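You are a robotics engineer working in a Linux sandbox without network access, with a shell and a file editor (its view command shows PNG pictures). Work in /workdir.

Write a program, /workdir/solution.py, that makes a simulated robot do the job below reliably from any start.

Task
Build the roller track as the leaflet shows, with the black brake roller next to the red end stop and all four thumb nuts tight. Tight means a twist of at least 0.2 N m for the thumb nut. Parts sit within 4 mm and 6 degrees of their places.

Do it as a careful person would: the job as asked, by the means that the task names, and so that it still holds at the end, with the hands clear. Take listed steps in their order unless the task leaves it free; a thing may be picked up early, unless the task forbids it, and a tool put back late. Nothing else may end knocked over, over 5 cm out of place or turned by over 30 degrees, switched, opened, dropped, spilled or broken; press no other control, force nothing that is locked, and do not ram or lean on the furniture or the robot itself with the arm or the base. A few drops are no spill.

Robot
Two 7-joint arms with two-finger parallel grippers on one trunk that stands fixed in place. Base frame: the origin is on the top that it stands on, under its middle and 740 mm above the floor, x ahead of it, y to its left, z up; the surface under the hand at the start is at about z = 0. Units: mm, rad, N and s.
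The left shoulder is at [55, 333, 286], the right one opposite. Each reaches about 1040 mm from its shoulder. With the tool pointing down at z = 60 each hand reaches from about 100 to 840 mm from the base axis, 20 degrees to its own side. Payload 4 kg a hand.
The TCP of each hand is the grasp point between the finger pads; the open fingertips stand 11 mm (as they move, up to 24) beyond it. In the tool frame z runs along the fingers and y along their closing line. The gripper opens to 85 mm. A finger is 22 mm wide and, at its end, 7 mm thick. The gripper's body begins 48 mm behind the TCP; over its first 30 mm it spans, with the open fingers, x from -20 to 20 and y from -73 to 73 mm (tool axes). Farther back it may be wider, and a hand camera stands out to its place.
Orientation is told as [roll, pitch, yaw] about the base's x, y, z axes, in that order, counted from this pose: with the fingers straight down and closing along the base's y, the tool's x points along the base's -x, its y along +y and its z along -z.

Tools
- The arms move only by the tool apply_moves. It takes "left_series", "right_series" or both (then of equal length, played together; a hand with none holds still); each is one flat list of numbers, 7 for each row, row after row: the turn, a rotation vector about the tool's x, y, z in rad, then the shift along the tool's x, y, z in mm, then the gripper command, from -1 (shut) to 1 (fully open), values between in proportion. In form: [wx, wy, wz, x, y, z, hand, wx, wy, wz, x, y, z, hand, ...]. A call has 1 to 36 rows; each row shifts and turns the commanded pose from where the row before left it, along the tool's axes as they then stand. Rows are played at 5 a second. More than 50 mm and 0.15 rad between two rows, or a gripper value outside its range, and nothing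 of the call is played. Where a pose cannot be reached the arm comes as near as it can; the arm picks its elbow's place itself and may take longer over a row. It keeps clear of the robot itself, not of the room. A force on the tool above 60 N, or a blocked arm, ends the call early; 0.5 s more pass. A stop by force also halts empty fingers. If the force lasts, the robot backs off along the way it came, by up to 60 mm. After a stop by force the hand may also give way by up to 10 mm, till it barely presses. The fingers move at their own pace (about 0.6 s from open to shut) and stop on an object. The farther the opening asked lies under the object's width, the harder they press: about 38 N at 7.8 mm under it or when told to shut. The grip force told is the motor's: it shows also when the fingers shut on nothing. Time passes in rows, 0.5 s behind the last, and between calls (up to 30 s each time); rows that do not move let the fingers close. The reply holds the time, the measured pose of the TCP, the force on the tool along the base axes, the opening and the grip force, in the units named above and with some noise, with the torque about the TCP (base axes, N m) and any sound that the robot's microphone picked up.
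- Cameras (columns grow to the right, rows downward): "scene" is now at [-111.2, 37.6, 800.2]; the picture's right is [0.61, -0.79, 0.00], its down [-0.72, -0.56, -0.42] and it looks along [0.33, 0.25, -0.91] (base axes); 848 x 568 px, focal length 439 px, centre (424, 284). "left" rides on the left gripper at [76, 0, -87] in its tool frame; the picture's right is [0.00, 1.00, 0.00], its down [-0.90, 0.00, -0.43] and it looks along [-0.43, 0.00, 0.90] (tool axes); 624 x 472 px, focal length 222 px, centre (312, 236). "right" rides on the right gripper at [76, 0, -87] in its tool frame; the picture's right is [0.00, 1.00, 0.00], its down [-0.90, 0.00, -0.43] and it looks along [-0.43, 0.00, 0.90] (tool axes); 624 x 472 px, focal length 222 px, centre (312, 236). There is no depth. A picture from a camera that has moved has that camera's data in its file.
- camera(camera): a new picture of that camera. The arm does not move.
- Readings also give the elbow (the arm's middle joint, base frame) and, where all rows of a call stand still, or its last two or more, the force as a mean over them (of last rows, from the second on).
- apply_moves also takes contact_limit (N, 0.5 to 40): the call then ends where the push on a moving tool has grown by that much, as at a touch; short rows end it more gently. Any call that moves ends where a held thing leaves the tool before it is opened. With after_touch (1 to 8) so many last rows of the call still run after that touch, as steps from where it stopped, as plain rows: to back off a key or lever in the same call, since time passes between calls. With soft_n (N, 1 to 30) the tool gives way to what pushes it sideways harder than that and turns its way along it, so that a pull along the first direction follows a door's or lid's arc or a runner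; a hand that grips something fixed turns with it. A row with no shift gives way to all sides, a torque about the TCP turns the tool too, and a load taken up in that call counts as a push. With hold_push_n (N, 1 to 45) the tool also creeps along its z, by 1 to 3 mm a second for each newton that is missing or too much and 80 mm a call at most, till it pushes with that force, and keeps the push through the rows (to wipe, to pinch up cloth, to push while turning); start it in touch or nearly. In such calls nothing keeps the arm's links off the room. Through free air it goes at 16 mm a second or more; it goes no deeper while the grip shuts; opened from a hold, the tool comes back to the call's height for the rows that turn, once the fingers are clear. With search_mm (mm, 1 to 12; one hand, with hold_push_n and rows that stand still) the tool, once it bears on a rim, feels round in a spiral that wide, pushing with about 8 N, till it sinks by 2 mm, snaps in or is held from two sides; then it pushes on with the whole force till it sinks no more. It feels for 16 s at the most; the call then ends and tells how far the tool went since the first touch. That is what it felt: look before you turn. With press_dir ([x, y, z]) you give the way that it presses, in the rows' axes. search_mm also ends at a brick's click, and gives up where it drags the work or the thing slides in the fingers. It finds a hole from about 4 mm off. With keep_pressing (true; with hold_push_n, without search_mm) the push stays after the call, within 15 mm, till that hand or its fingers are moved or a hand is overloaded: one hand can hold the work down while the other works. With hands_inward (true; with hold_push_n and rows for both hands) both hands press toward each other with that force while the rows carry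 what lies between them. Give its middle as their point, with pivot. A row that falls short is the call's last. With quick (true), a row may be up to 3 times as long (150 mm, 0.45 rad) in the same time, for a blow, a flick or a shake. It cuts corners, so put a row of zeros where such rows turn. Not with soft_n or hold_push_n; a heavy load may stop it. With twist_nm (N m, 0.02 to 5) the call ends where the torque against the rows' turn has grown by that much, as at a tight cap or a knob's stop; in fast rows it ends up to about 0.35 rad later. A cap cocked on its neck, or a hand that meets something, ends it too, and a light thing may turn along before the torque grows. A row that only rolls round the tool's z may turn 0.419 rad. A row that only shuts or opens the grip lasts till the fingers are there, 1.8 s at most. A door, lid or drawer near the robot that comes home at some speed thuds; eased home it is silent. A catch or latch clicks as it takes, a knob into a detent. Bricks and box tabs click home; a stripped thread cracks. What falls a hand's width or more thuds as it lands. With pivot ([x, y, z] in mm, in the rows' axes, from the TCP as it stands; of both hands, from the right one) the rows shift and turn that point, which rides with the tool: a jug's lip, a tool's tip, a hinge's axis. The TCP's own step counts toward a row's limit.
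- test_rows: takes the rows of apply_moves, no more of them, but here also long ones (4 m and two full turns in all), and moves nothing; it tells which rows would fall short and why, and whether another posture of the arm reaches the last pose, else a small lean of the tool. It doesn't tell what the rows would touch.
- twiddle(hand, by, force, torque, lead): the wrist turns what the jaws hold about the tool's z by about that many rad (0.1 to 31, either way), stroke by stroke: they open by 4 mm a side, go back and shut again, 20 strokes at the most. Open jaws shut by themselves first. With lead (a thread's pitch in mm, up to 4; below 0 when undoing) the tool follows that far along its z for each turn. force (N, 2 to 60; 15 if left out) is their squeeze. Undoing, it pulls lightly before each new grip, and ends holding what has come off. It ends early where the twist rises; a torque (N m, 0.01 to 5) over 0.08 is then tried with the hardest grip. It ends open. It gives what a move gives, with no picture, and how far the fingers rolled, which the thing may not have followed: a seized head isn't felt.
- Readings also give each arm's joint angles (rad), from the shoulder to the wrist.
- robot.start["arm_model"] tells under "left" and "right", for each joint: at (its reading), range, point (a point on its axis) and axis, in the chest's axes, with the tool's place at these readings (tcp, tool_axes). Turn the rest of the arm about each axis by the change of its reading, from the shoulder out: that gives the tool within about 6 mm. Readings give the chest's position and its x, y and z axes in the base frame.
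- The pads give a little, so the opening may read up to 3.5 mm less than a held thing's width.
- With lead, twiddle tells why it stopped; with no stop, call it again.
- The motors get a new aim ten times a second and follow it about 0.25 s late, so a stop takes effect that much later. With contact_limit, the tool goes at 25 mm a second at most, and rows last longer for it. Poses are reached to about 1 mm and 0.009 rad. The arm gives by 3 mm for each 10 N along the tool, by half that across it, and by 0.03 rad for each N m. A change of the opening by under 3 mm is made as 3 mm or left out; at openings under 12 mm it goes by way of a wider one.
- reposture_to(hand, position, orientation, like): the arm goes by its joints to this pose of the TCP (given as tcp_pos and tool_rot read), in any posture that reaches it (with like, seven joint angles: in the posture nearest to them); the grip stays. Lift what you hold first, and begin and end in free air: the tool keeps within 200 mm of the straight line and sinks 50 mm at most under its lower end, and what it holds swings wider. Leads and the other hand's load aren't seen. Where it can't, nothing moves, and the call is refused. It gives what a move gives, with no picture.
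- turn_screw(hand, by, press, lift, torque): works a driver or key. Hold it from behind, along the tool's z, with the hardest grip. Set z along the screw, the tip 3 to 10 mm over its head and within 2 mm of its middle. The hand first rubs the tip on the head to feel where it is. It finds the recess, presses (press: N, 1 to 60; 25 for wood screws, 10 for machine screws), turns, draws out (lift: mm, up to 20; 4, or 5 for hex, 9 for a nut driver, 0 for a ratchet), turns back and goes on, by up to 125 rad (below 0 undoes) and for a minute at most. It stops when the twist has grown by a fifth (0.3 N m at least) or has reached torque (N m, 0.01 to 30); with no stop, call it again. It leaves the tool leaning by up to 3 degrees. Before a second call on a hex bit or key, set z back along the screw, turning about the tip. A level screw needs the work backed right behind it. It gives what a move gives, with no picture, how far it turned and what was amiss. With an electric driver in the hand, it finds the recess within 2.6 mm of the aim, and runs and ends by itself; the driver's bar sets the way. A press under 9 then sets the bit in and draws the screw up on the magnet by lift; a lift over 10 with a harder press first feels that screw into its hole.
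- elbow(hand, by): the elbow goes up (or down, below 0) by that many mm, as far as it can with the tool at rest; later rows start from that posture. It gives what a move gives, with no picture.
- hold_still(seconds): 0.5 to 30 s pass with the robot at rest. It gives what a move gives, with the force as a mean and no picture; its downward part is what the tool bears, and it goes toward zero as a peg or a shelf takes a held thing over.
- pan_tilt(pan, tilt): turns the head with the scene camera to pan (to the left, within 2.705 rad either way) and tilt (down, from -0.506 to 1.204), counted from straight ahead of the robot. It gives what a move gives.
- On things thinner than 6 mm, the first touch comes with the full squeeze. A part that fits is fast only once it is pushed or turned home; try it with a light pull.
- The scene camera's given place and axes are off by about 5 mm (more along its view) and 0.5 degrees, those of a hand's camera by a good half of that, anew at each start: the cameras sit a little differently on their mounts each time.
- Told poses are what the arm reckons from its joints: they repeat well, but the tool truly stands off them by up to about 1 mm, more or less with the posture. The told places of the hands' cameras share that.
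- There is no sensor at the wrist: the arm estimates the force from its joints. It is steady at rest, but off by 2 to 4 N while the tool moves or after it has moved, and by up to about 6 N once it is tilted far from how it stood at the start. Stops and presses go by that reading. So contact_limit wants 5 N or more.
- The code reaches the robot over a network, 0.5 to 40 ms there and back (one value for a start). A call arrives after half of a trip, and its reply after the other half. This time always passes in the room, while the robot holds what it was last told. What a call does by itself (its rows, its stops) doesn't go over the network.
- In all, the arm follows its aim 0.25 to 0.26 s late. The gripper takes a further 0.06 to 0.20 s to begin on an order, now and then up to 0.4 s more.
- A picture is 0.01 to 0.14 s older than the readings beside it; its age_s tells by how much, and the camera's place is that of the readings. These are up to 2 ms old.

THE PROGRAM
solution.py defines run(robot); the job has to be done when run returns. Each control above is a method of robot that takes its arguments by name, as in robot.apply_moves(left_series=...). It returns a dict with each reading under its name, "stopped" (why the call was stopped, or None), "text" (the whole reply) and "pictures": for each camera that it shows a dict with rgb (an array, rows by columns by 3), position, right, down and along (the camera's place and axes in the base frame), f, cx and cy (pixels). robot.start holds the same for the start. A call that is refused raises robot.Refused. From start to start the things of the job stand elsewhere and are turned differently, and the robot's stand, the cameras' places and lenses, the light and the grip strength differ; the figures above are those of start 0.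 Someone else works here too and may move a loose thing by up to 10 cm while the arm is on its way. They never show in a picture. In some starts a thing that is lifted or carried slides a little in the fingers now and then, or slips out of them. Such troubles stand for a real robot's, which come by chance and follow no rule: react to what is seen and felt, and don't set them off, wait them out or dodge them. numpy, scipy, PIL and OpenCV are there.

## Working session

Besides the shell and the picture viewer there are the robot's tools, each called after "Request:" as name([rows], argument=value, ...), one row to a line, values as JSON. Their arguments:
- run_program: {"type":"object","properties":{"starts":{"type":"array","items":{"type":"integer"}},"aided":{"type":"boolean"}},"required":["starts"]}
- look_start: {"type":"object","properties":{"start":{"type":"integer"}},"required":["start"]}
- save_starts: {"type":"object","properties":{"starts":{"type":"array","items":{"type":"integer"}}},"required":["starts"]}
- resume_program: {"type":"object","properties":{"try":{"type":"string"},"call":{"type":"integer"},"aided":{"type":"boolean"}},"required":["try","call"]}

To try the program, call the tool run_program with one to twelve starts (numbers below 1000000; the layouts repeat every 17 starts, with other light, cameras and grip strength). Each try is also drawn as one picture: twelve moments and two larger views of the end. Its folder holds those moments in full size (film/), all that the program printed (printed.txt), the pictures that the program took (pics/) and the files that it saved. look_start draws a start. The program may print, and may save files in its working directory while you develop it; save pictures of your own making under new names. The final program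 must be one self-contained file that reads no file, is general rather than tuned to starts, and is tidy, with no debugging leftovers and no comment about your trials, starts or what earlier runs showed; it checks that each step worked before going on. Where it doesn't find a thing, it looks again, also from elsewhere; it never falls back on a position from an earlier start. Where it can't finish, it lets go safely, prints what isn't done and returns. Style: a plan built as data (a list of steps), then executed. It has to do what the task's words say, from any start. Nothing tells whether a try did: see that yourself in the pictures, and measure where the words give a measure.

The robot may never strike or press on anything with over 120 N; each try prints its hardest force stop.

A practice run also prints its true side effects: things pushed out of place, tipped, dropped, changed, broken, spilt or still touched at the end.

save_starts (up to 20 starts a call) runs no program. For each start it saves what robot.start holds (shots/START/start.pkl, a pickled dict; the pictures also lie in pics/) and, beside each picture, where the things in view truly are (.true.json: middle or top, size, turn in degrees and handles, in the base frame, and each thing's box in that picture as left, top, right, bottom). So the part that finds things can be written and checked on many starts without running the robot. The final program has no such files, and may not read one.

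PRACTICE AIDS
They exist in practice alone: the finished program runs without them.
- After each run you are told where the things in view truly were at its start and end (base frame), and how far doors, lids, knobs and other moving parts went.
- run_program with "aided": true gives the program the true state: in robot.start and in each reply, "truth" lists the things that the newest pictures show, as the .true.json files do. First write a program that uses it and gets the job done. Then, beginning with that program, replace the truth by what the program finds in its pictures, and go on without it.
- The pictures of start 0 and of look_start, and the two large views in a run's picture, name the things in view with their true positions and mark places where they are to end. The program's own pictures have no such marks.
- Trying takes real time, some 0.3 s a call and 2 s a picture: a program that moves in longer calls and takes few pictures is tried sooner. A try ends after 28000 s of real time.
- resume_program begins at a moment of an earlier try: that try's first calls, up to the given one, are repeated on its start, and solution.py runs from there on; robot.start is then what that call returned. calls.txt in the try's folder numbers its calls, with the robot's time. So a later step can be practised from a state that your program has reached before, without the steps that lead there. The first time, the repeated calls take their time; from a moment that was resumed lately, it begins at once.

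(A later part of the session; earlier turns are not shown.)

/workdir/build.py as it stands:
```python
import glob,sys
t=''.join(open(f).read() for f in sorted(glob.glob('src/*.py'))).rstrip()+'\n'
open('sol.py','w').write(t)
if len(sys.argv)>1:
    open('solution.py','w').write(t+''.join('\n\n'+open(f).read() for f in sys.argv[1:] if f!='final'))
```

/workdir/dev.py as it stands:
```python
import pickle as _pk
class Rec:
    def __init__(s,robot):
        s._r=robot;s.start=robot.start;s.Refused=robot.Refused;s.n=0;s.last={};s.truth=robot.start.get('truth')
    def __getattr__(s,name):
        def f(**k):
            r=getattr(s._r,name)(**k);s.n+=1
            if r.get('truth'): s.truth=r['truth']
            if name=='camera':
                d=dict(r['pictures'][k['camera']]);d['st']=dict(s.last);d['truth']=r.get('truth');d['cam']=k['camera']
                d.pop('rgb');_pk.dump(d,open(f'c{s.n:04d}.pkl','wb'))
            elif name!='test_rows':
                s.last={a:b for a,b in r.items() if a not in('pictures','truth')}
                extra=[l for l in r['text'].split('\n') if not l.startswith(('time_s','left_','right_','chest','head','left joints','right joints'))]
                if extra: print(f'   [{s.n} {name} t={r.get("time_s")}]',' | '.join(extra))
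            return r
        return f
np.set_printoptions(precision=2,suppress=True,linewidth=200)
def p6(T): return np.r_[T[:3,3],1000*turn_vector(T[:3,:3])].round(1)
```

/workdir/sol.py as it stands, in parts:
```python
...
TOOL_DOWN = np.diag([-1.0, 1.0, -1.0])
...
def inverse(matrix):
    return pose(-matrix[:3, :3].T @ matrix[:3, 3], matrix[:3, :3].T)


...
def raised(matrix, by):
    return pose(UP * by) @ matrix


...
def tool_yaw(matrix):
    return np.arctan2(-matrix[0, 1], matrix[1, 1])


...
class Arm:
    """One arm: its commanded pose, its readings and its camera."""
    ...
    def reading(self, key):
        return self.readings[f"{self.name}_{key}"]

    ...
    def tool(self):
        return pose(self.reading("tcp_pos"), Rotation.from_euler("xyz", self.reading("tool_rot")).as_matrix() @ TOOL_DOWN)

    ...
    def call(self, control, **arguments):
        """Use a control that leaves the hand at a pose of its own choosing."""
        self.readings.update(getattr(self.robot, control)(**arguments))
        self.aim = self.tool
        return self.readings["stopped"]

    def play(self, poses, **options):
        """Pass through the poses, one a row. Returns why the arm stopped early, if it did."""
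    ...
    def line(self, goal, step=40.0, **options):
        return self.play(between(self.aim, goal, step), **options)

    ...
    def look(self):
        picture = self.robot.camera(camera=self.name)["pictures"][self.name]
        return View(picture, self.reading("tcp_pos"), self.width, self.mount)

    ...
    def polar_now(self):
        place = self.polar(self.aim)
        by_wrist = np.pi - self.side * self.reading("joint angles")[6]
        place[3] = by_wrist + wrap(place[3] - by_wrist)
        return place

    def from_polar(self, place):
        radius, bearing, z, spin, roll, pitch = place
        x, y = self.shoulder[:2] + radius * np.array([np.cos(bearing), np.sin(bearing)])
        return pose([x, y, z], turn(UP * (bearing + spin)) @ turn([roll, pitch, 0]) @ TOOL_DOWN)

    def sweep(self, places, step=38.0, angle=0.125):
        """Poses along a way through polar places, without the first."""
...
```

```bash
cd /workdir; cat runs/009*/printed.txt
```

```text
open 2 t 218.1 [322.8 173.9  78.8] 0.368 q [-0.28  0.78 -1.2   2.26  1.05  0.85  1.14] F [0.7, -1.6, 0.3] T 0.23 w 34.7 0.0 None
roll 3 t 226.0 [321.4 172.5  78.4] 0.358 q [-0.24  0.74 -1.13  2.25  0.99  0.8   1.2 ] F [-1.4, -1.2, -1.3] T 0.14 w 25.2 35.5 None
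   twist -0.01
   nut [323.0, 172.0, 61.0] -134.0 0
roll 6 t 234.9 [321.6 172.7  77.3] 0.36 q [-0.28  0.81 -1.22  2.26  1.07  0.88  1.13] F [-3.0, -1.9, 1.1] T 0.14 w 26.0 34.2 None
   twist -0.04
   nut [323.0, 172.0, 60.0] -40.0 0
roll 9 t 244.6 [321.8 172.8  76.2] 0.361 q [-0.23  0.72 -1.1   2.26  0.99  0.77  1.21] F [-2.7, -2.6, 2.0] T 0.22 w 26.3 20.7 None
   twist 0.02
   nut [323.0, 172.0, 60.0] 54.0 0
roll 12 t 254.1 [322.3 172.9  74.9] 0.366 q [-0.26  0.78 -1.17  2.26  1.05  0.83  1.15] F [0.1, -3.5, -0.5] T 0.18 w 26.9 17.3 None
   twist 0.0
   nut [323.0, 172.0, 59.0] 150.0 0
roll 15 t 263.0 [321.8 172.8  73.8] 0.365 q [-0.23  0.73 -1.1   2.26  1.    0.77  1.2 ] F [-1.9, -2.6, -0.5] T 0.21 w 26.9 36.2 None
   twist 0.02
   nut [323.0, 172.0, 58.0] -114.0 0
roll 18 t 272.2 [321.7 172.6  72.7] 0.359 q [-0.22  0.73 -1.09  2.26  1.01  0.77  1.2 ] F [-4.4, -3.5, 0.1] T 0.23 w 26.3 20.8 None
   twist 0.02
   nut [323.0, 172.0, 57.0] -15.0 0
roll 21 t 281.5 [322.5 172.8  72. ] 0.363 q [-0.2   0.7  -1.04  2.26  0.97  0.73  1.24] F [-1.6, -3.5, 2.1] T 0.08 w 24.9 19.5 None
   twist 0.07
   nut [323.0, 172.0, 57.0] 88.0 0
   [24 apply_moves t=288.2] stopped in row 16 (left hand): the held thing left the tool; the commanded pose is now the measured one
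roll 24 t 288.2 [323.9 173.7  71.9] -2.438 q [ 0.66  0.43  0.17  2.29 -0.19  0.43 -1.03] F [1.5, -0.6, 1.5] T 0.2 w 25.5 2.8 stopped in row 16 (left hand): the held thing left the tool;
   twist -0.01
   nut [323.0, 172.0, 57.0] 57.0 0
   [27 apply_moves t=292.6] left hand out of reach, approached as far as the arm can: row 10 (row 10: joint 6, 7 at its end (1 is at the shoulder); short by 1.0 mm and 0.384 rad)
roll 27 t 292.6 [323.2 175.1  72.1] 0.991 q [ 1.3   1.66  2.14  2.32 -1.23  2.05 -3.06] F [-0.7, -1.3, -0.3] T 0.17 w 35.6 0.1 None
   twist -0.02
   nut [323.0, 172.0, 57.0] 57.0 0
   [30 apply_moves t=294.1] left hand out of reach, approached as far as the arm can: row 1 (row 1: joint 6, 7 at its end (1 is at the shoulder); short by 1.0 mm and 0.384 rad)
roll 30 t 294.1 [323.3 176.1  72.2] 0.998 q [ 1.29  1.65  2.14  2.32 -1.23  2.05 -3.06] F [-1.2, -1.5, -0.9] T 0.28 w 35.6 0.0 None
   twist 0.0
   nut [323.0, 172.0, 57.0] 57.0 0
   [33 apply_moves t=295.6] left hand out of reach, approached as far as the arm can: row 1 (row 1: joint 6, 7 at its end (1 is at the shoulder); short by 1.0 mm and 0.297 rad)
tight 34 t 297.0 [325.8 175.3  72.8] 0.808 q [ 1.35  1.54  2.03  2.32 -1.24  1.89 -2.92] F [9.9, -6.6, 0.4] T 0.28 w 26.9 20.1 None
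tight 35 t 298.3 [326.3 174.5  72.7] 0.6 q [ 1.39  1.42  1.92  2.32 -1.24  1.73 -2.76] F [11.2, -5.4, 0.6] T 0.3 w 26.9 20.1 None
tight 36 t 299.6 [326.7 173.7  72.5] 0.403 q [ 1.4   1.4   1.89  2.32 -1.24  1.69 -2.58] F [11.1, -7.9, -1.3] T 0.47 w 26.9 20.4 None
   twist 0.09
   nut [323.0, 172.0, 56.0] 26.0 0
tight 40 t 304.7 [326.4 175.8  73. ] 0.804 q [ 1.34  1.54  2.03  2.32 -1.24  1.89 -2.92] F [8.4, -4.1, -0.5] T 0.28 w 26.0 21.2 None
tight 41 t 306.0 [327.  175.   72.9] 0.604 q [ 1.39  1.42  1.92  2.32 -1.24  1.73 -2.77] F [10.2, -6.8, -1.8] T 0.28 w 26.0 20.4 None
tight 42 t 307.3 [326.9 174.   72.9] 0.41 q [ 1.4   1.4   1.89  2.32 -1.24  1.69 -2.58] F [10.4, -7.6, -0.1] T 0.28 w 25.2 19.3 None
   twist 0.08
   nut [323.0, 172.0, 56.0] -1.0 0
tight 46 t 312.1 [325.8 174.9  73. ] 0.804 q [ 1.35  1.54  2.03  2.32 -1.24  1.89 -2.92] F [8.4, -6.7, 0.6] T 0.22 w 26.0 36.2 None
tight 47 t 313.4 [326.2 174.4  72.8] 0.609 q [ 1.39  1.42  1.92  2.32 -1.24  1.73 -2.77] F [9.3, -8.2, 0.1] T 0.05 w 25.5 35.8 None
tight 48 t 314.7 [326.1 173.5  73. ] 0.408 q [ 1.4   1.4   1.89  2.32 -1.24  1.69 -2.59] F [8.3, -9.4, 0.3] T -0.08 w 25.2 36.1 None
   twist -0.01
   nut [323.0, 172.0, 56.0] -41.0 0
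tight 52 t 319.3 [325.8 175.3  72.8] 0.81 q [ 1.35  1.54  2.03  2.32 -1.24  1.89 -2.92] F [11.2, -6.7, 0.1] T 0.23 w 26.3 35.6 None
tight 53 t 320.6 [326.4 174.6  72.6] 0.611 q [ 1.39  1.42  1.92  2.32 -1.24  1.73 -2.77] F [9.3, -6.8, -0.9] T 0.3 w 26.3 36.1 None
tight 54 t 321.9 [326.6 173.8  72.6] 0.41 q [ 1.4   1.4   1.9   2.32 -1.24  1.69 -2.59] F [11.4, -8.5, -1.3] T 0.1 w 26.3 36.2 None
   twist 0.04
   nut [323.0, 172.0, 56.0] -77.0 0
   nut [323.0, 172.0, 56.0] -77.0 0
```

```bash
cd /workdir && cat > x2.py <<'E'
def run(robot):
    robot=Rec(robot)
    rd=dict(robot.start);a=Arm(robot,'left',rd)
    def rep(tag):
        print(tag,robot.n,'t',rd['time_s'],a.tool[:3,3],round(tool_yaw(a.tool),3),'F',a.reading('contact_force'),'T',a.reading('torque')[2],'w',a.width,a.reading('finger_force'),rd.get('stopped') and rd['stopped'][:60])
    def nut():
        a.look();t=min((t for t in robot.truth if t['name']=='thumb nut'),key=lambda t:np.hypot(t['centre'][0]-323,t['centre'][1]-172));print('   nut',t['centre'],t['yaw'],t['tilt'])
    def rows(by,w,dz=0,st=0.41):
        n=int(np.ceil(abs(by)/st));g=float(np.clip(w/42.5-1,-1,1))
        return [0,0,by/n,0,0,dz/n,g]*n
    def g(w,dz=0): return [0]*5+[dz,float(np.clip(w/42.5-1,-1,1))]
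    def do(r,**k): a.call('apply_moves',left_series=r,**k)
    do(rows(1.2,0,.2)+g(35))
    for i in range(7):
        do(rows(-4.9,35,a.tool[2,3]-76.5)+g(0)+rows(4.9,0,0.5)+g(35));rep('roll')
    nut()
    do(rows(-4.5,35)+g(0))
    for k in range(14):
        do(rows(.2,0,st=.05));rep('tight');nut()
    t=a.reading('torque')[2];do(g(35));d=t-a.reading('torque')[2];print('   twist',round(d,2));nut()
    for st,tw in ((.1,.3),(.1,.5),(.4,.4)):
        do(g(0));rep('shut');do(rows(.4,0,st=st),twist_nm=tw);rep('tw');t=a.reading('torque')[2];do(g(35));d=t-a.reading('torque')[2];print('   twist',round(d,2));nut()
    a.opening=35;a.line(raised(a.aim,50));nut()
E
python3 build.py dev.py x2.py
```

```text
(no output)
```

Request:
resume_program(try="007_start13", call=148, aided=true)

```text
start 13: the program ran to its end; ended at 317 s after 54 calls; force stops 0; side effects: none; picture: runs/010_start13/film.png
truly, at the start (base frame, mm): track roller middle [296.0, 423.0, 22.0], turned 99.0 degrees; track roller middle [303.0, 380.0, 22.0], turned 99.0 degrees; track roller middle [317.0, 295.0, 22.0], turned 99.0 degrees; track roller middle [324.0, 253.0, 22.0], turned 99.0 degrees; brake roller middle [309.0, 343.0, 22.0], turned 99.0 degrees; end stop middle [410.0, -323.0, 26.0], turned -91.0 degrees; guide rail middle [217.0, -187.0, 16.0], turned -4.0 degrees; guide rail middle [351.0, -252.0, 16.0], turned -2.0 degrees; thumb nut middle [12.0, -216.0, 8.0], turned -61.0 degrees; thumb nut middle [145.0, -283.0, 8.0], turned 163.0 degrees; thumb nut middle [161.0, -351.0, 8.0], turned 99.0 degrees; thumb nut middle [265.0, -345.0, 8.0], turned 106.0 degrees; leaflet middle [559.0, 61.0, 133.0], turned -89.0 degrees; roller rest middle [310.0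, 340.0, 6.0], turned -81.0 degrees
truly, at the end (base frame, mm): track roller middle [256.0, 46.0, 30.0], turned 90.0 degrees; track roller middle [303.0, 380.0, 22.0], turned 99.0 degrees; track roller middle [255.0, 95.0, 30.0], turned 90.0 degrees; track roller middle [254.0, 145.0, 30.0], turned 90.0 degrees; brake roller middle [309.0, 343.0, 22.0], turned 99.0 degrees; end stop middle [256.0, -94.0, 40.0], turned -90.0 degrees; guide rail middle [217.0, -187.0, 16.0], turned -4.0 degrees; guide rail middle [323.0, 21.0, 56.0], turned 90.0 degrees; thumb nut middle [12.0, -216.0, 8.0], turned -61.0 degrees; thumb nut middle [145.0, -283.0, 8.0], turned 163.0 degrees; thumb nut middle [161.0, -351.0, 8.0], turned 99.0 degrees; thumb nut middle [323.0, 172.0, 56.0], turned 164.0 degrees; roller rest middle [310.0, 340.0, 6.0], turned -81.0 degrees; leaflet middle [601.0, 93.0, 133.0], turned -89.0 degrees; platen roller middle [179.0, -652.0, 17.0], turned 0.0 degrees; print head middle [255.0, -655.0, 19.0], turned -90.0 degrees
t [323.0, 172.0, 56.0] 5.0 0
tight 11 t 284.4 [322.7 173.5  75.3] -1.613 F [0.4, -0.2, 0.7] T 0.24 w 26.9 35.4 None
   nut [323.0, 172.0, 56.0] -6.0 0
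tight 13 t 285.8 [322.9 173.5  75.3] -1.811 F [-0.3, -0.8, -0.1] T 0.09 w 26.9 36.0 None
   nut [323.0, 172.0, 56.0] -17.0 0
tight 15 t 287.1 [323.2 173.4  75. ] -2.01 F [0.3, -0.5, 0.3] T 0.1 w 26.9 36.0 None
   nut [323.0, 172.0, 56.0] -29.0 0
tight 17 t 288.5 [323.4 173.3  75. ] -2.213 F [2.1, -2.3, -0.2] T 0.16 w 26.9 35.7 None
   nut [323.0, 172.0, 56.0] -40.0 0
tight 19 t 289.9 [323.5 173.2  75. ] -2.414 F [1.9, -4.4, -1.9] T 0.26 w 26.9 36.2 None
   nut [323.0, 172.0, 56.0] -52.0 0
tight 21 t 291.2 [323.7 173.   75. ] -2.613 F [2.7, -3.3, -2.1] T 0.15 w 26.9 35.8 None
   nut [323.0, 172.0, 56.0] -63.0 0
tight 23 t 292.6 [323.6 172.9  75. ] -2.811 F [2.0, -3.2, -1.0] T 0.16 w 26.9 35.7 None
   nut [323.0, 172.0, 56.0] -75.0 0
tight 25 t 294.0 [323.7 172.7  75. ] -3.016 F [2.5, -3.1, -0.5] T 0.23 w 26.9 36.0 None
   nut [323.0, 172.0, 56.0] -86.0 0
tight 27 t 295.4 [323.7 172.5  75. ] 3.073 F [2.4, -2.9, -0.1] T 0.23 w 26.9 36.0 None
   nut [323.0, 172.0, 56.0] -97.0 0
tight 29 t 296.7 [323.6 172.4  75. ] 2.873 F [1.6, -2.6, 0.1] T 0.3 w 26.9 35.3 None
   nut [323.0, 172.0, 56.0] -109.0 0
tight 31 t 298.1 [323.4 172.1  75. ] 2.672 F [2.5, -4.5, -0.1] T 0.42 w 26.9 35.6 None
   nut [323.0, 172.0, 56.0] -121.0 0
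tight 33 t 299.5 [323.3 172.   74.9] 2.477 F [2.4, -5.1, -1.7] T 0.25 w 26.9 35.7 None
   nut [323.0, 172.0, 56.0] -132.0 0
tight 35 t 300.8 [323.1 171.9  74.9] 2.272 F [2.7, -5.4, -0.7] T 0.22 w 26.9 36.0 None
   nut [323.0, 172.0, 56.0] -144.0 0
tight 37 t 302.2 [323.  171.8  74.9] 2.072 F [2.1, -4.3, 0.3] T 0.25 w 26.9 35.6 None
   nut [323.0, 172.0, 56.0] -155.0 0
   twist 0.03
   nut [323.0, 172.0, 56.0] -155.0 0
shut 41 t 304.6 [323.  171.8  74.9] 2.072 F [1.2, 0.4, 0.4] T 0.19 w 26.9 36.4 None
tw 42 t 305.9 [322.8 171.9  74.9] 1.683 F [-0.3, -5.2, -2.0] T 0.45 w 26.9 35.7 None
   twist 0.25
   nut [323.0, 172.0, 56.0] -177.0 0
shut 45 t 308.4 [322.8 171.9  74.8] 1.681 F [0.1, -1.4, -1.9] T 0.3 w 26.9 35.8 None
tw 46 t 310.9 [323.2 174.3  75.1] 1.272 F [3.5, 2.3, -4.0] T 0.35 w 26.3 35.6 None
   twist 0.14
   nut [323.0, 172.0, 56.0] 176.0 0
shut 49 t 314.0 [323.3 174.2  74.1] 1.269 F [0.4, 0.4, 1.1] T 0.33 w 26.0 36.3 None
tw 50 t 314.8 [323.8 174.5  73.5] 0.895 F [3.5, -2.3, -1.8] T 0.42 w 24.9 36.1 None
   twist 0.38
   nut [323.0, 172.0, 56.0] 164.0 0
   nut [323.0, 172.0, 56.0] 164.0 0
```

```bash
cd /workdir; head -40 runs/010*/printed.txt
```

```text
roll 2 t 226.0 [322.7 173.7  76.3] 0.366 F [1.4, -0.4, -1.1] T 0.14 w 34.7 0.0 None
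roll 3 t 234.8 [322.6 173.9  77.1] 0.368 F [1.2, 0.3, -0.5] T 0.04 w 34.7 0.0 None
roll 4 t 243.7 [323.1 173.8  77.4] 0.37 F [-0.5, -0.9, -0.2] T 0.13 w 34.7 0.0 None
roll 5 t 252.3 [323.1 173.8  76.2] 0.37 F [0.1, -0.2, -0.1] T 0.28 w 35.3 0.0 None
roll 6 t 260.9 [323.  174.2  76.1] 0.368 F [1.1, -0.4, 0.7] T 0.09 w 35.6 0.0 None
roll 7 t 269.6 [323.5 173.2  75.9] 0.367 F [1.3, -0.5, -1.4] T 0.05 w 35.3 0.0 None
roll 8 t 278.4 [323.2 173.7  75.3] 0.368 F [0.3, 0.1, -0.1] T 0.3 w 35.3 0.1 None
   nut [323.0, 172.0, 56.0] 5.0 0
tight 11 t 284.4 [322.7 173.5  75.3] -1.613 F [0.4, -0.2, 0.7] T 0.24 w 26.9 35.4 None
   nut [323.0, 172.0, 56.0] -6.0 0
tight 13 t 285.8 [322.9 173.5  75.3] -1.811 F [-0.3, -0.8, -0.1] T 0.09 w 26.9 36.0 None
   nut [323.0, 172.0, 56.0] -17.0 0
tight 15 t 287.1 [323.2 173.4  75. ] -2.01 F [0.3, -0.5, 0.3] T 0.1 w 26.9 36.0 None
   nut [323.0, 172.0, 56.0] -29.0 0
tight 17 t 288.5 [323.4 173.3  75. ] -2.213 F [2.1, -2.3, -0.2] T 0.16 w 26.9 35.7 None
   nut [323.0, 172.0, 56.0] -40.0 0
tight 19 t 289.9 [323.5 173.2  75. ] -2.414 F [1.9, -4.4, -1.9] T 0.26 w 26.9 36.2 None
   nut [323.0, 172.0, 56.0] -52.0 0
tight 21 t 291.2 [323.7 173.   75. ] -2.613 F [2.7, -3.3, -2.1] T 0.15 w 26.9 35.8 None
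   nut [323.0, 172.0, 56.0] -63.0 0
tight 23 t 292.6 [323.6 172.9  75. ] -2.811 F [2.0, -3.2, -1.0] T 0.16 w 26.9 35.7 None
   nut [323.0, 172.0, 56.0] -75.0 0
tight 25 t 294.0 [323.7 172.7  75. ] -3.016 F [2.5, -3.1, -0.5] T 0.23 w 26.9 36.0 None
   nut [323.0, 172.0, 56.0] -86.0 0
tight 27 t 295.4 [323.7 172.5  75. ] 3.073 F [2.4, -2.9, -0.1] T 0.23 w 26.9 36.0 None
   nut [323.0, 172.0, 56.0] -97.0 0
tight 29 t 296.7 [323.6 172.4  75. ] 2.873 F [1.6, -2.6, 0.1] T 0.3 w 26.9 35.3 None
   nut [323.0, 172.0, 56.0] -109.0 0
tight 31 t 298.1 [323.4 172.1  75. ] 2.672 F [2.5, -4.5, -0.1] T 0.42 w 26.9 35.6 None
   nut [323.0, 172.0, 56.0] -121.0 0
tight 33 t 299.5 [323.3 172.   74.9] 2.477 F [2.4, -5.1, -1.7] T 0.25 w 26.9 35.7 None
   nut [323.0, 172.0, 56.0] -132.0 0
tight 35 t 300.8 [323.1 171.9  74.9] 2.272 F [2.7, -5.4, -0.7] T 0.22 w 26.9 36.0 None
   nut [323.0, 172.0, 56.0] -144.0 0
tight 37 t 302.2 [323.  171.8  74.9] 2.072 F [2.1, -4.3, 0.3] T 0.25 w 26.9 35.6 None
   nut [323.0, 172.0, 56.0] -155.0 0
   twist 0.03
   nut [323.0, 172.0, 56.0] -155.0 0
shut 41 t 304.6 [323.  171.8  74.9] 2.072 F [1.2, 0.4, 0.4] T 0.19 w 26.9 36.4 None
tw 42 t 305.9 [322.8 171.9  74.9] 1.683 F [-0.3, -5.2, -2.0] T 0.45 w 26.9 35.7 None
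```

```bash
cd /workdir && cat > x3.py <<'E'
def run(robot):
    robot=Rec(robot)
    rd=dict(robot.start);a=Arm(robot,'right',rd);t=[0]
    def rep(tag):
        print(tag,robot.n,'dt',round(rd['time_s']-t[0],1),a.tool[:3,3],'spin',a.polar_now()[[0,1,3]],'q',np.array(a.reading('joint angles')),'el',a.reading('elbow'),rd.get('stopped') and rd['stopped'][:60]);t[0]=rd['time_s']
    def canon(p):
        r,b,z,s=p[:4];h=z+309.5-286;d=np.hypot(r,h);A,B=420.8,314.3
        q4=np.pi-np.arccos((A*A+B*B-d*d)/(2*A*B));q2=np.arctan2(r,h)-np.arccos((A*A+d*d-B*B)/(2*A*d))
        return [float(x) for x in (-a.side*b,q2,0,q4,0,np.pi-q2-q4,a.side*(np.pi-s))]
    def repo(p):
        T=a.from_polar(np.array(p,float));e=Rotation.from_matrix(T[:3,:3]@TOOL_DOWN).as_euler('xyz')
        try: a.call('reposture_to',hand=a.name,position=T[:3,3].tolist(),orientation=e.tolist(),like=canon(p))
        except robot.Refused as x: print('refused',x)
        rep('repo');print('    ',np.array(canon(p)),p6(inverse(T)@a.tool))
    def roll(by):
        n=int(np.ceil(abs(by)/.41));a.call('apply_moves',right_series=[0,0,by/n,0,0,0,1]*n);rep('roll')
    rep('start')
    repo([330,0,330,3.14,0,0])
    repo([330,0,330,0.6,0,0]);repo([330,0,330,5.6,0,0])
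    roll(1);roll(1.5);roll(2.5)
    a.call('elbow',hand='right',by=300);rep('elbow')
    roll(.05);a.call('hold_still',seconds=2);rep('still');roll(-2.5);roll(-2.5)
    a.call('elbow',hand='right',by=300);rep('elbow')
    repo([330,0,330,3.14,0,0]);roll(2.4);roll(-4.8)
    repo([600,1,330,3.14,0,0]);roll(2.4);roll(-4.8)
    repo([400,-1.7,330,3.14,0,0])
    repo([300,-.2,130,3.14,0,0]);roll(2.4);roll(-4.8);roll(2.4)
    repo([320,-.1,140,3.0,0,0])
    for q in (False,True):
        for g in ([450,1,330,1.2,0,0],[320,-.1,140,3.0,0,0]):
            P=a.sweep([a.polar_now(),np.array([350,.3,330,2,0,0]),np.array(g,float)],*((110,.38) if q else (45,.14)));a.play(P,quick=q);rep(f'rows{len(P)}')
    print(robot.test_rows(right_series=[0,0,1,0,0,0,1]))
E
python3 build.py dev.py x3.py
```

```text
(no output)
```

Request:
run_program(starts=[13,30], aided=true)

```text
start 13: the program ran to its end; ended at 108 s after 29 calls; force stops 0; side effects: none; picture: runs/011_start13/film.png
truly, at the start (base frame, mm): track roller middle [296.0, 423.0, 22.0], turned 99.0 degrees; track roller middle [303.0, 380.0, 22.0], turned 99.0 degrees; track roller middle [317.0, 295.0, 22.0], turned 99.0 degrees; track roller middle [324.0, 253.0, 22.0], turned 99.0 degrees; brake roller middle [309.0, 343.0, 22.0], turned 99.0 degrees; end stop middle [410.0, -323.0, 26.0], turned -91.0 degrees; guide rail middle [217.0, -187.0, 16.0], turned -4.0 degrees; guide rail middle [351.0, -252.0, 16.0], turned -2.0 degrees; thumb nut middle [12.0, -216.0, 8.0], turned -61.0 degrees; thumb nut middle [145.0, -283.0, 8.0], turned 163.0 degrees; thumb nut middle [161.0, -351.0, 8.0], turned 99.0 degrees; thumb nut middle [265.0, -345.0, 8.0], turned 106.0 degrees; leaflet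 middle [559.0, 61.0, 133.0], turned -89.0 degrees; roller rest middle [310.0, 340.0, 6.0], turned -81.0 degrees
truly, at the end (base frame, mm): track roller middle [296.0, 423.0, 22.0], turned 99.0 degrees; track roller middle [303.0, 380.0, 22.0], turned 99.0 degrees; track roller middle [317.0, 295.0, 22.0], turned 99.0 degrees; track roller middle [324.0, 253.0, 22.0], turned 99.0 degrees; brake roller middle [309.0, 343.0, 22.0], turned 99.0 degrees; end stop middle [410.0, -323.0, 26.0], turned -91.0 degrees; guide rail middle [217.0, -187.0, 16.0], turned -4.0 degrees; guide rail middle [351.0, -252.0, 16.0], turned -2.0 degrees; thumb nut middle [12.0, -216.0, 8.0], turned -61.0 degrees; thumb nut middle [145.0, -283.0, 8.0], turned 163.0 degrees; thumb nut middle [161.0, -351.0, 8.0], turned 99.0 degrees; thumb nut middle [265.0, -345.0, 8.0], turned 106.0 degrees; network card middle [330.0, -500.0, 26.0], turned -90.0 degrees; roll guide middle [235.0, -475.0, 27.0], turned -90.0 degrees; roll guide middle [235.0, -525.0, 27.0], turned -90.0 degrees; peel bar middle [155.0, -495.0, 14.0], turned -90.0 degrees
29  1.39 -0.1   1.43 -1.84] el [116.9, -202.1, 683.0] None
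rows7 27 dt 3.0 [ 380.2 -361.5  140.4] spin [320.   -0.1   3. ] q [-0.2   0.29 -0.13  2.15  0.06  0.7  -0.21] el [176.0, -358.9, 689.0] None
{'stopped': None, 'text': 'every row is in reach', 'every row is in reach': '', 'truth': [{'name': 'track roller', 'centre': [296.0, 423.0, 22.0], 'size': [28.0, 28.0, 144.0], 'yaw': 99.0, 'tilt': 90, 'foot_top_z': [5.0, 38.0]}, {'name': 'track roller', 'centre': [303.0, 380.0, 22.0], 'size': [28.0, 28.0, 144.0], 'yaw': 99.0, 'tilt': 90, 'foot_top_z': [5.0, 38.0]}, {'name': 'track roller', 'centre': [317.0, 295.0, 22.0], 'size': [28.0, 28.0, 144.0], 'yaw': 99.0, 'tilt': 90, 'foot_top_z': [5.0, 38.0]}, {'name': 'track roller', 'centre': [324.0, 253.0, 22.0], 'size': [28.0, 28.0, 144.0], 'yaw': 99.0, 'tilt': 90, 'foot_top_z': [5.0, 38.0]}, {'name': 'brake roller', 'centre': [309.0, 343.0, 22.0], 'size': [28.0, 28.0, 144.0], 'yaw': 99.0, 'tilt': 90, 'foot_top_z': [5.0, 38.0]}, {'name': 'end stop', 'centre': [410.0, -323.0, 26.0], 'size': [16.0, 144.0, 52.0], 'yaw': -91.0, 'tilt': 0, 'foot_top_z': [0.0, 52.0]}, {'name': 'guide rail', 'centre': [217.0, -187.0, 16.0], 'size': [330.0, 21.0, 32.0], 'yaw': -4.0, 'tilt': 0, 'foot_top_z': [0.0, 32.0]}, {'name': 'guide rail', 'centre': [351.0, -252.0, 16.0], 'size': [330.0, 21.0, 32.0], 'yaw': -2.0, 'tilt': 0, 'foot_top_z': [0.0, 32.0]}, {'name': 'thumb nut', 'centre': [12.0, -216.0, 8.0], 'size': [27.0, 27.0, 16.0], 'yaw': -61.0, 'tilt': 0, 'foot_top_z': [0.0, 16.0]}, {'name': 'thumb nut', 'centre': [145.0, -283.0, 8.0], 'size': [27.0, 27.0, 16.0], 'yaw': 163.0, 'tilt': 0, 'foot_top_z': [0.0, 16.0]}, {'name': 'thumb nut', 'centre': [161.0, -351.0, 8.0], 'size': [27.0, 27.0, 16.0], 'yaw': 99.0, 'tilt': 0, 'foot_top_z': [0.0, 16.0]}, {'name': 'thumb nut', 'centre': [265.0, -345.0, 8.0], 'size':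 [27.0, 27.0, 16.0], 'yaw': 106.0, 'tilt': 0, 'foot_top_z': [0.0, 16.0]}, {'name': 'network card', 'centre': [330.0, -500.0, 26.0], 'size': [12.0, 36.0, 52.0], 'yaw': -90.0, 'tilt': 0, 'foot_top_z': [0.0, 52.0]}, {'name': 'roll guide', 'centre': [235.0, -475.0, 27.0], 'size': [16.0, 60.0, 54.0], 'yaw': -90.0, 'tilt': 0, 'foot_top_z': [0.0, 54.0]}, {'name': 'roll guide', 'centre': [235.0, -525.0, 27.0], 'size': [16.0, 60.0, 54.0], 'yaw': -90.0, 'tilt': 0, 'foot_top_z': [0.0, 54.0]}, {'name': 'leaflet', 'centre': [559.0, 61.0, 133.0], 'size': [420.0, 193.0, 265.0], 'yaw': -89.0, 'tilt': 0, 'foot_top_z': [0.0, 265.0]}], 'pictures': {}}

start 30: the program ran to its end; ended at 108 s after 29 calls; force stops 0; side effects: none; picture: runs/011_start30/film.png
truly, at the start (base frame, mm): track roller middle [296.0, 422.0, 22.0], turned 99.0 degrees; track roller middle [303.0, 380.0, 22.0], turned 99.0 degrees; track roller middle [317.0, 295.0, 22.0], turned 99.0 degrees; track roller middle [324.0, 253.0, 22.0], turned 99.0 degrees; brake roller middle [309.0, 343.0, 22.0], turned 99.0 degrees; end stop middle [410.0, -323.0, 26.0], turned -91.0 degrees; guide rail middle [217.0, -187.0, 16.0], turned -4.0 degrees; guide rail middle [351.0, -252.0, 16.0], turned -2.0 degrees; thumb nut middle [12.0, -216.0, 8.0], turned -61.0 degrees; thumb nut middle [145.0, -283.0, 8.0], turned 163.0 degrees; thumb nut middle [161.0, -351.0, 8.0], turned 99.0 degrees; thumb nut middle [265.0, -345.0, 8.0], turned 106.0 degrees; leaflet middle [559.0, 61.0, 133.0], turned -89.0 degrees; roller rest middle [310.0, 340.0, 6.0], turned -81.0 degrees
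truly, at the end (base frame, mm): track roller middle [296.0, 422.0, 22.0], turned 99.0 degrees; track roller middle [303.0, 380.0, 22.0], turned 99.0 degrees; track roller middle [317.0, 295.0, 22.0], turned 99.0 degrees; track roller middle [324.0, 253.0, 22.0], turned 99.0 degrees; brake roller middle [309.0, 343.0, 22.0], turned 99.0 degrees; end stop middle [410.0, -323.0, 26.0], turned -91.0 degrees; guide rail middle [217.0, -187.0, 16.0], turned -4.0 degrees; guide rail middle [351.0, -252.0, 16.0], turned -2.0 degrees; thumb nut middle [12.0, -216.0, 8.0], turned -61.0 degrees; thumb nut middle [145.0, -283.0, 8.0], turned 163.0 degrees; thumb nut middle [161.0, -351.0, 8.0], turned 99.0 degrees; thumb nut middle [265.0, -345.0, 8.0], turned 106.0 degrees; network card middle [330.0, -500.0, 26.0], turned -90.0 degrees; roll guide middle [235.0, -475.0, 27.0], turned -90.0 degrees; roll guide middle [235.0, -525.0, 27.0], turned -90.0 degrees; peel bar middle [155.0, -495.0, 14.0], turned -90.0 degrees
0.29  1.38 -0.1   1.43 -1.84] el [116.9, -201.8, 683.0] None
rows6 27 dt 3.1 [ 376.9 -361.   141.4] spin [320.   -0.1   3. ] q [-0.23  0.28 -0.15  2.15  0.07  0.71 -0.22] el [172.9, -362.0, 690.2] None
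{'stopped': None, 'text': 'every row is in reach', 'every row is in reach': '', 'truth': [{'name': 'track roller', 'centre': [296.0, 422.0, 22.0], 'size': [28.0, 28.0, 144.0], 'yaw': 99.0, 'tilt': 90, 'foot_top_z': [5.0, 38.0]}, {'name': 'track roller', 'centre': [303.0, 380.0, 22.0], 'size': [28.0, 28.0, 144.0], 'yaw': 99.0, 'tilt': 90, 'foot_top_z': [5.0, 38.0]}, {'name': 'track roller', 'centre': [317.0, 295.0, 22.0], 'size': [28.0, 28.0, 144.0], 'yaw': 99.0, 'tilt': 90, 'foot_top_z': [5.0, 38.0]}, {'name': 'track roller', 'centre': [324.0, 253.0, 22.0], 'size': [28.0, 28.0, 144.0], 'yaw': 99.0, 'tilt': 90, 'foot_top_z': [5.0, 38.0]}, {'name': 'brake roller', 'centre': [309.0, 343.0, 22.0], 'size': [28.0, 28.0, 144.0], 'yaw': 99.0, 'tilt': 90, 'foot_top_z': [5.0, 38.0]}, {'name': 'end stop', 'centre': [410.0, -323.0, 26.0], 'size': [16.0, 144.0, 52.0], 'yaw': -91.0, 'tilt': 0, 'foot_top_z': [0.0, 52.0]}, {'name': 'guide rail', 'centre': [217.0, -187.0, 16.0], 'size': [330.0, 21.0, 32.0], 'yaw': -4.0, 'tilt': 0, 'foot_top_z': [0.0, 32.0]}, {'name': 'guide rail', 'centre': [351.0, -252.0, 16.0], 'size': [330.0, 21.0, 32.0], 'yaw': -2.0, 'tilt': 0, 'foot_top_z': [0.0, 32.0]}, {'name': 'thumb nut', 'centre': [12.0, -216.0, 8.0], 'size': [27.0, 27.0, 16.0], 'yaw': -61.0, 'tilt': 0, 'foot_top_z': [0.0, 16.0]}, {'name': 'thumb nut', 'centre': [145.0, -283.0, 8.0], 'size': [27.0, 27.0, 16.0], 'yaw': 163.0, 'tilt': 0, 'foot_top_z': [0.0, 16.0]}, {'name': 'thumb nut', 'centre': [161.0, -351.0, 8.0], 'size': [27.0, 27.0, 16.0], 'yaw': 99.0, 'tilt': 0, 'foot_top_z': [0.0, 16.0]}, {'name': 'thumb nut', 'centre': [265.0, -345.0, 8.0], 'size': [27.0, 27.0, 16.0], 'yaw': 106.0, 'tilt': 0, 'foot_top_z': [0.0, 16.0]}, {'name': 'network card', 'centre': [330.0, -500.0, 26.0], 'size': [12.0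, 36.0, 52.0], 'yaw': -90.0, 'tilt': 0, 'foot_top_z': [0.0, 52.0]}, {'name': 'roll guide', 'centre': [235.0, -475.0, 27.0], 'size': [16.0, 60.0, 54.0], 'yaw': -90.0, 'tilt': 0, 'foot_top_z': [0.0, 54.0]}, {'name': 'roll guide', 'centre': [235.0, -525.0, 27.0], 'size': [16.0, 60.0, 54.0], 'yaw': -90.0, 'tilt': 0, 'foot_top_z': [0.0, 54.0]}, {'name': 'peel bar', 'centre': [155.0, -495.0, 14.0], 'size': [88.0, 10.0, 28.0], 'yaw': -90.0, 'tilt': 0, 'foot_top_z': [0.0, 28.0]}], 'pictures': {}}
```

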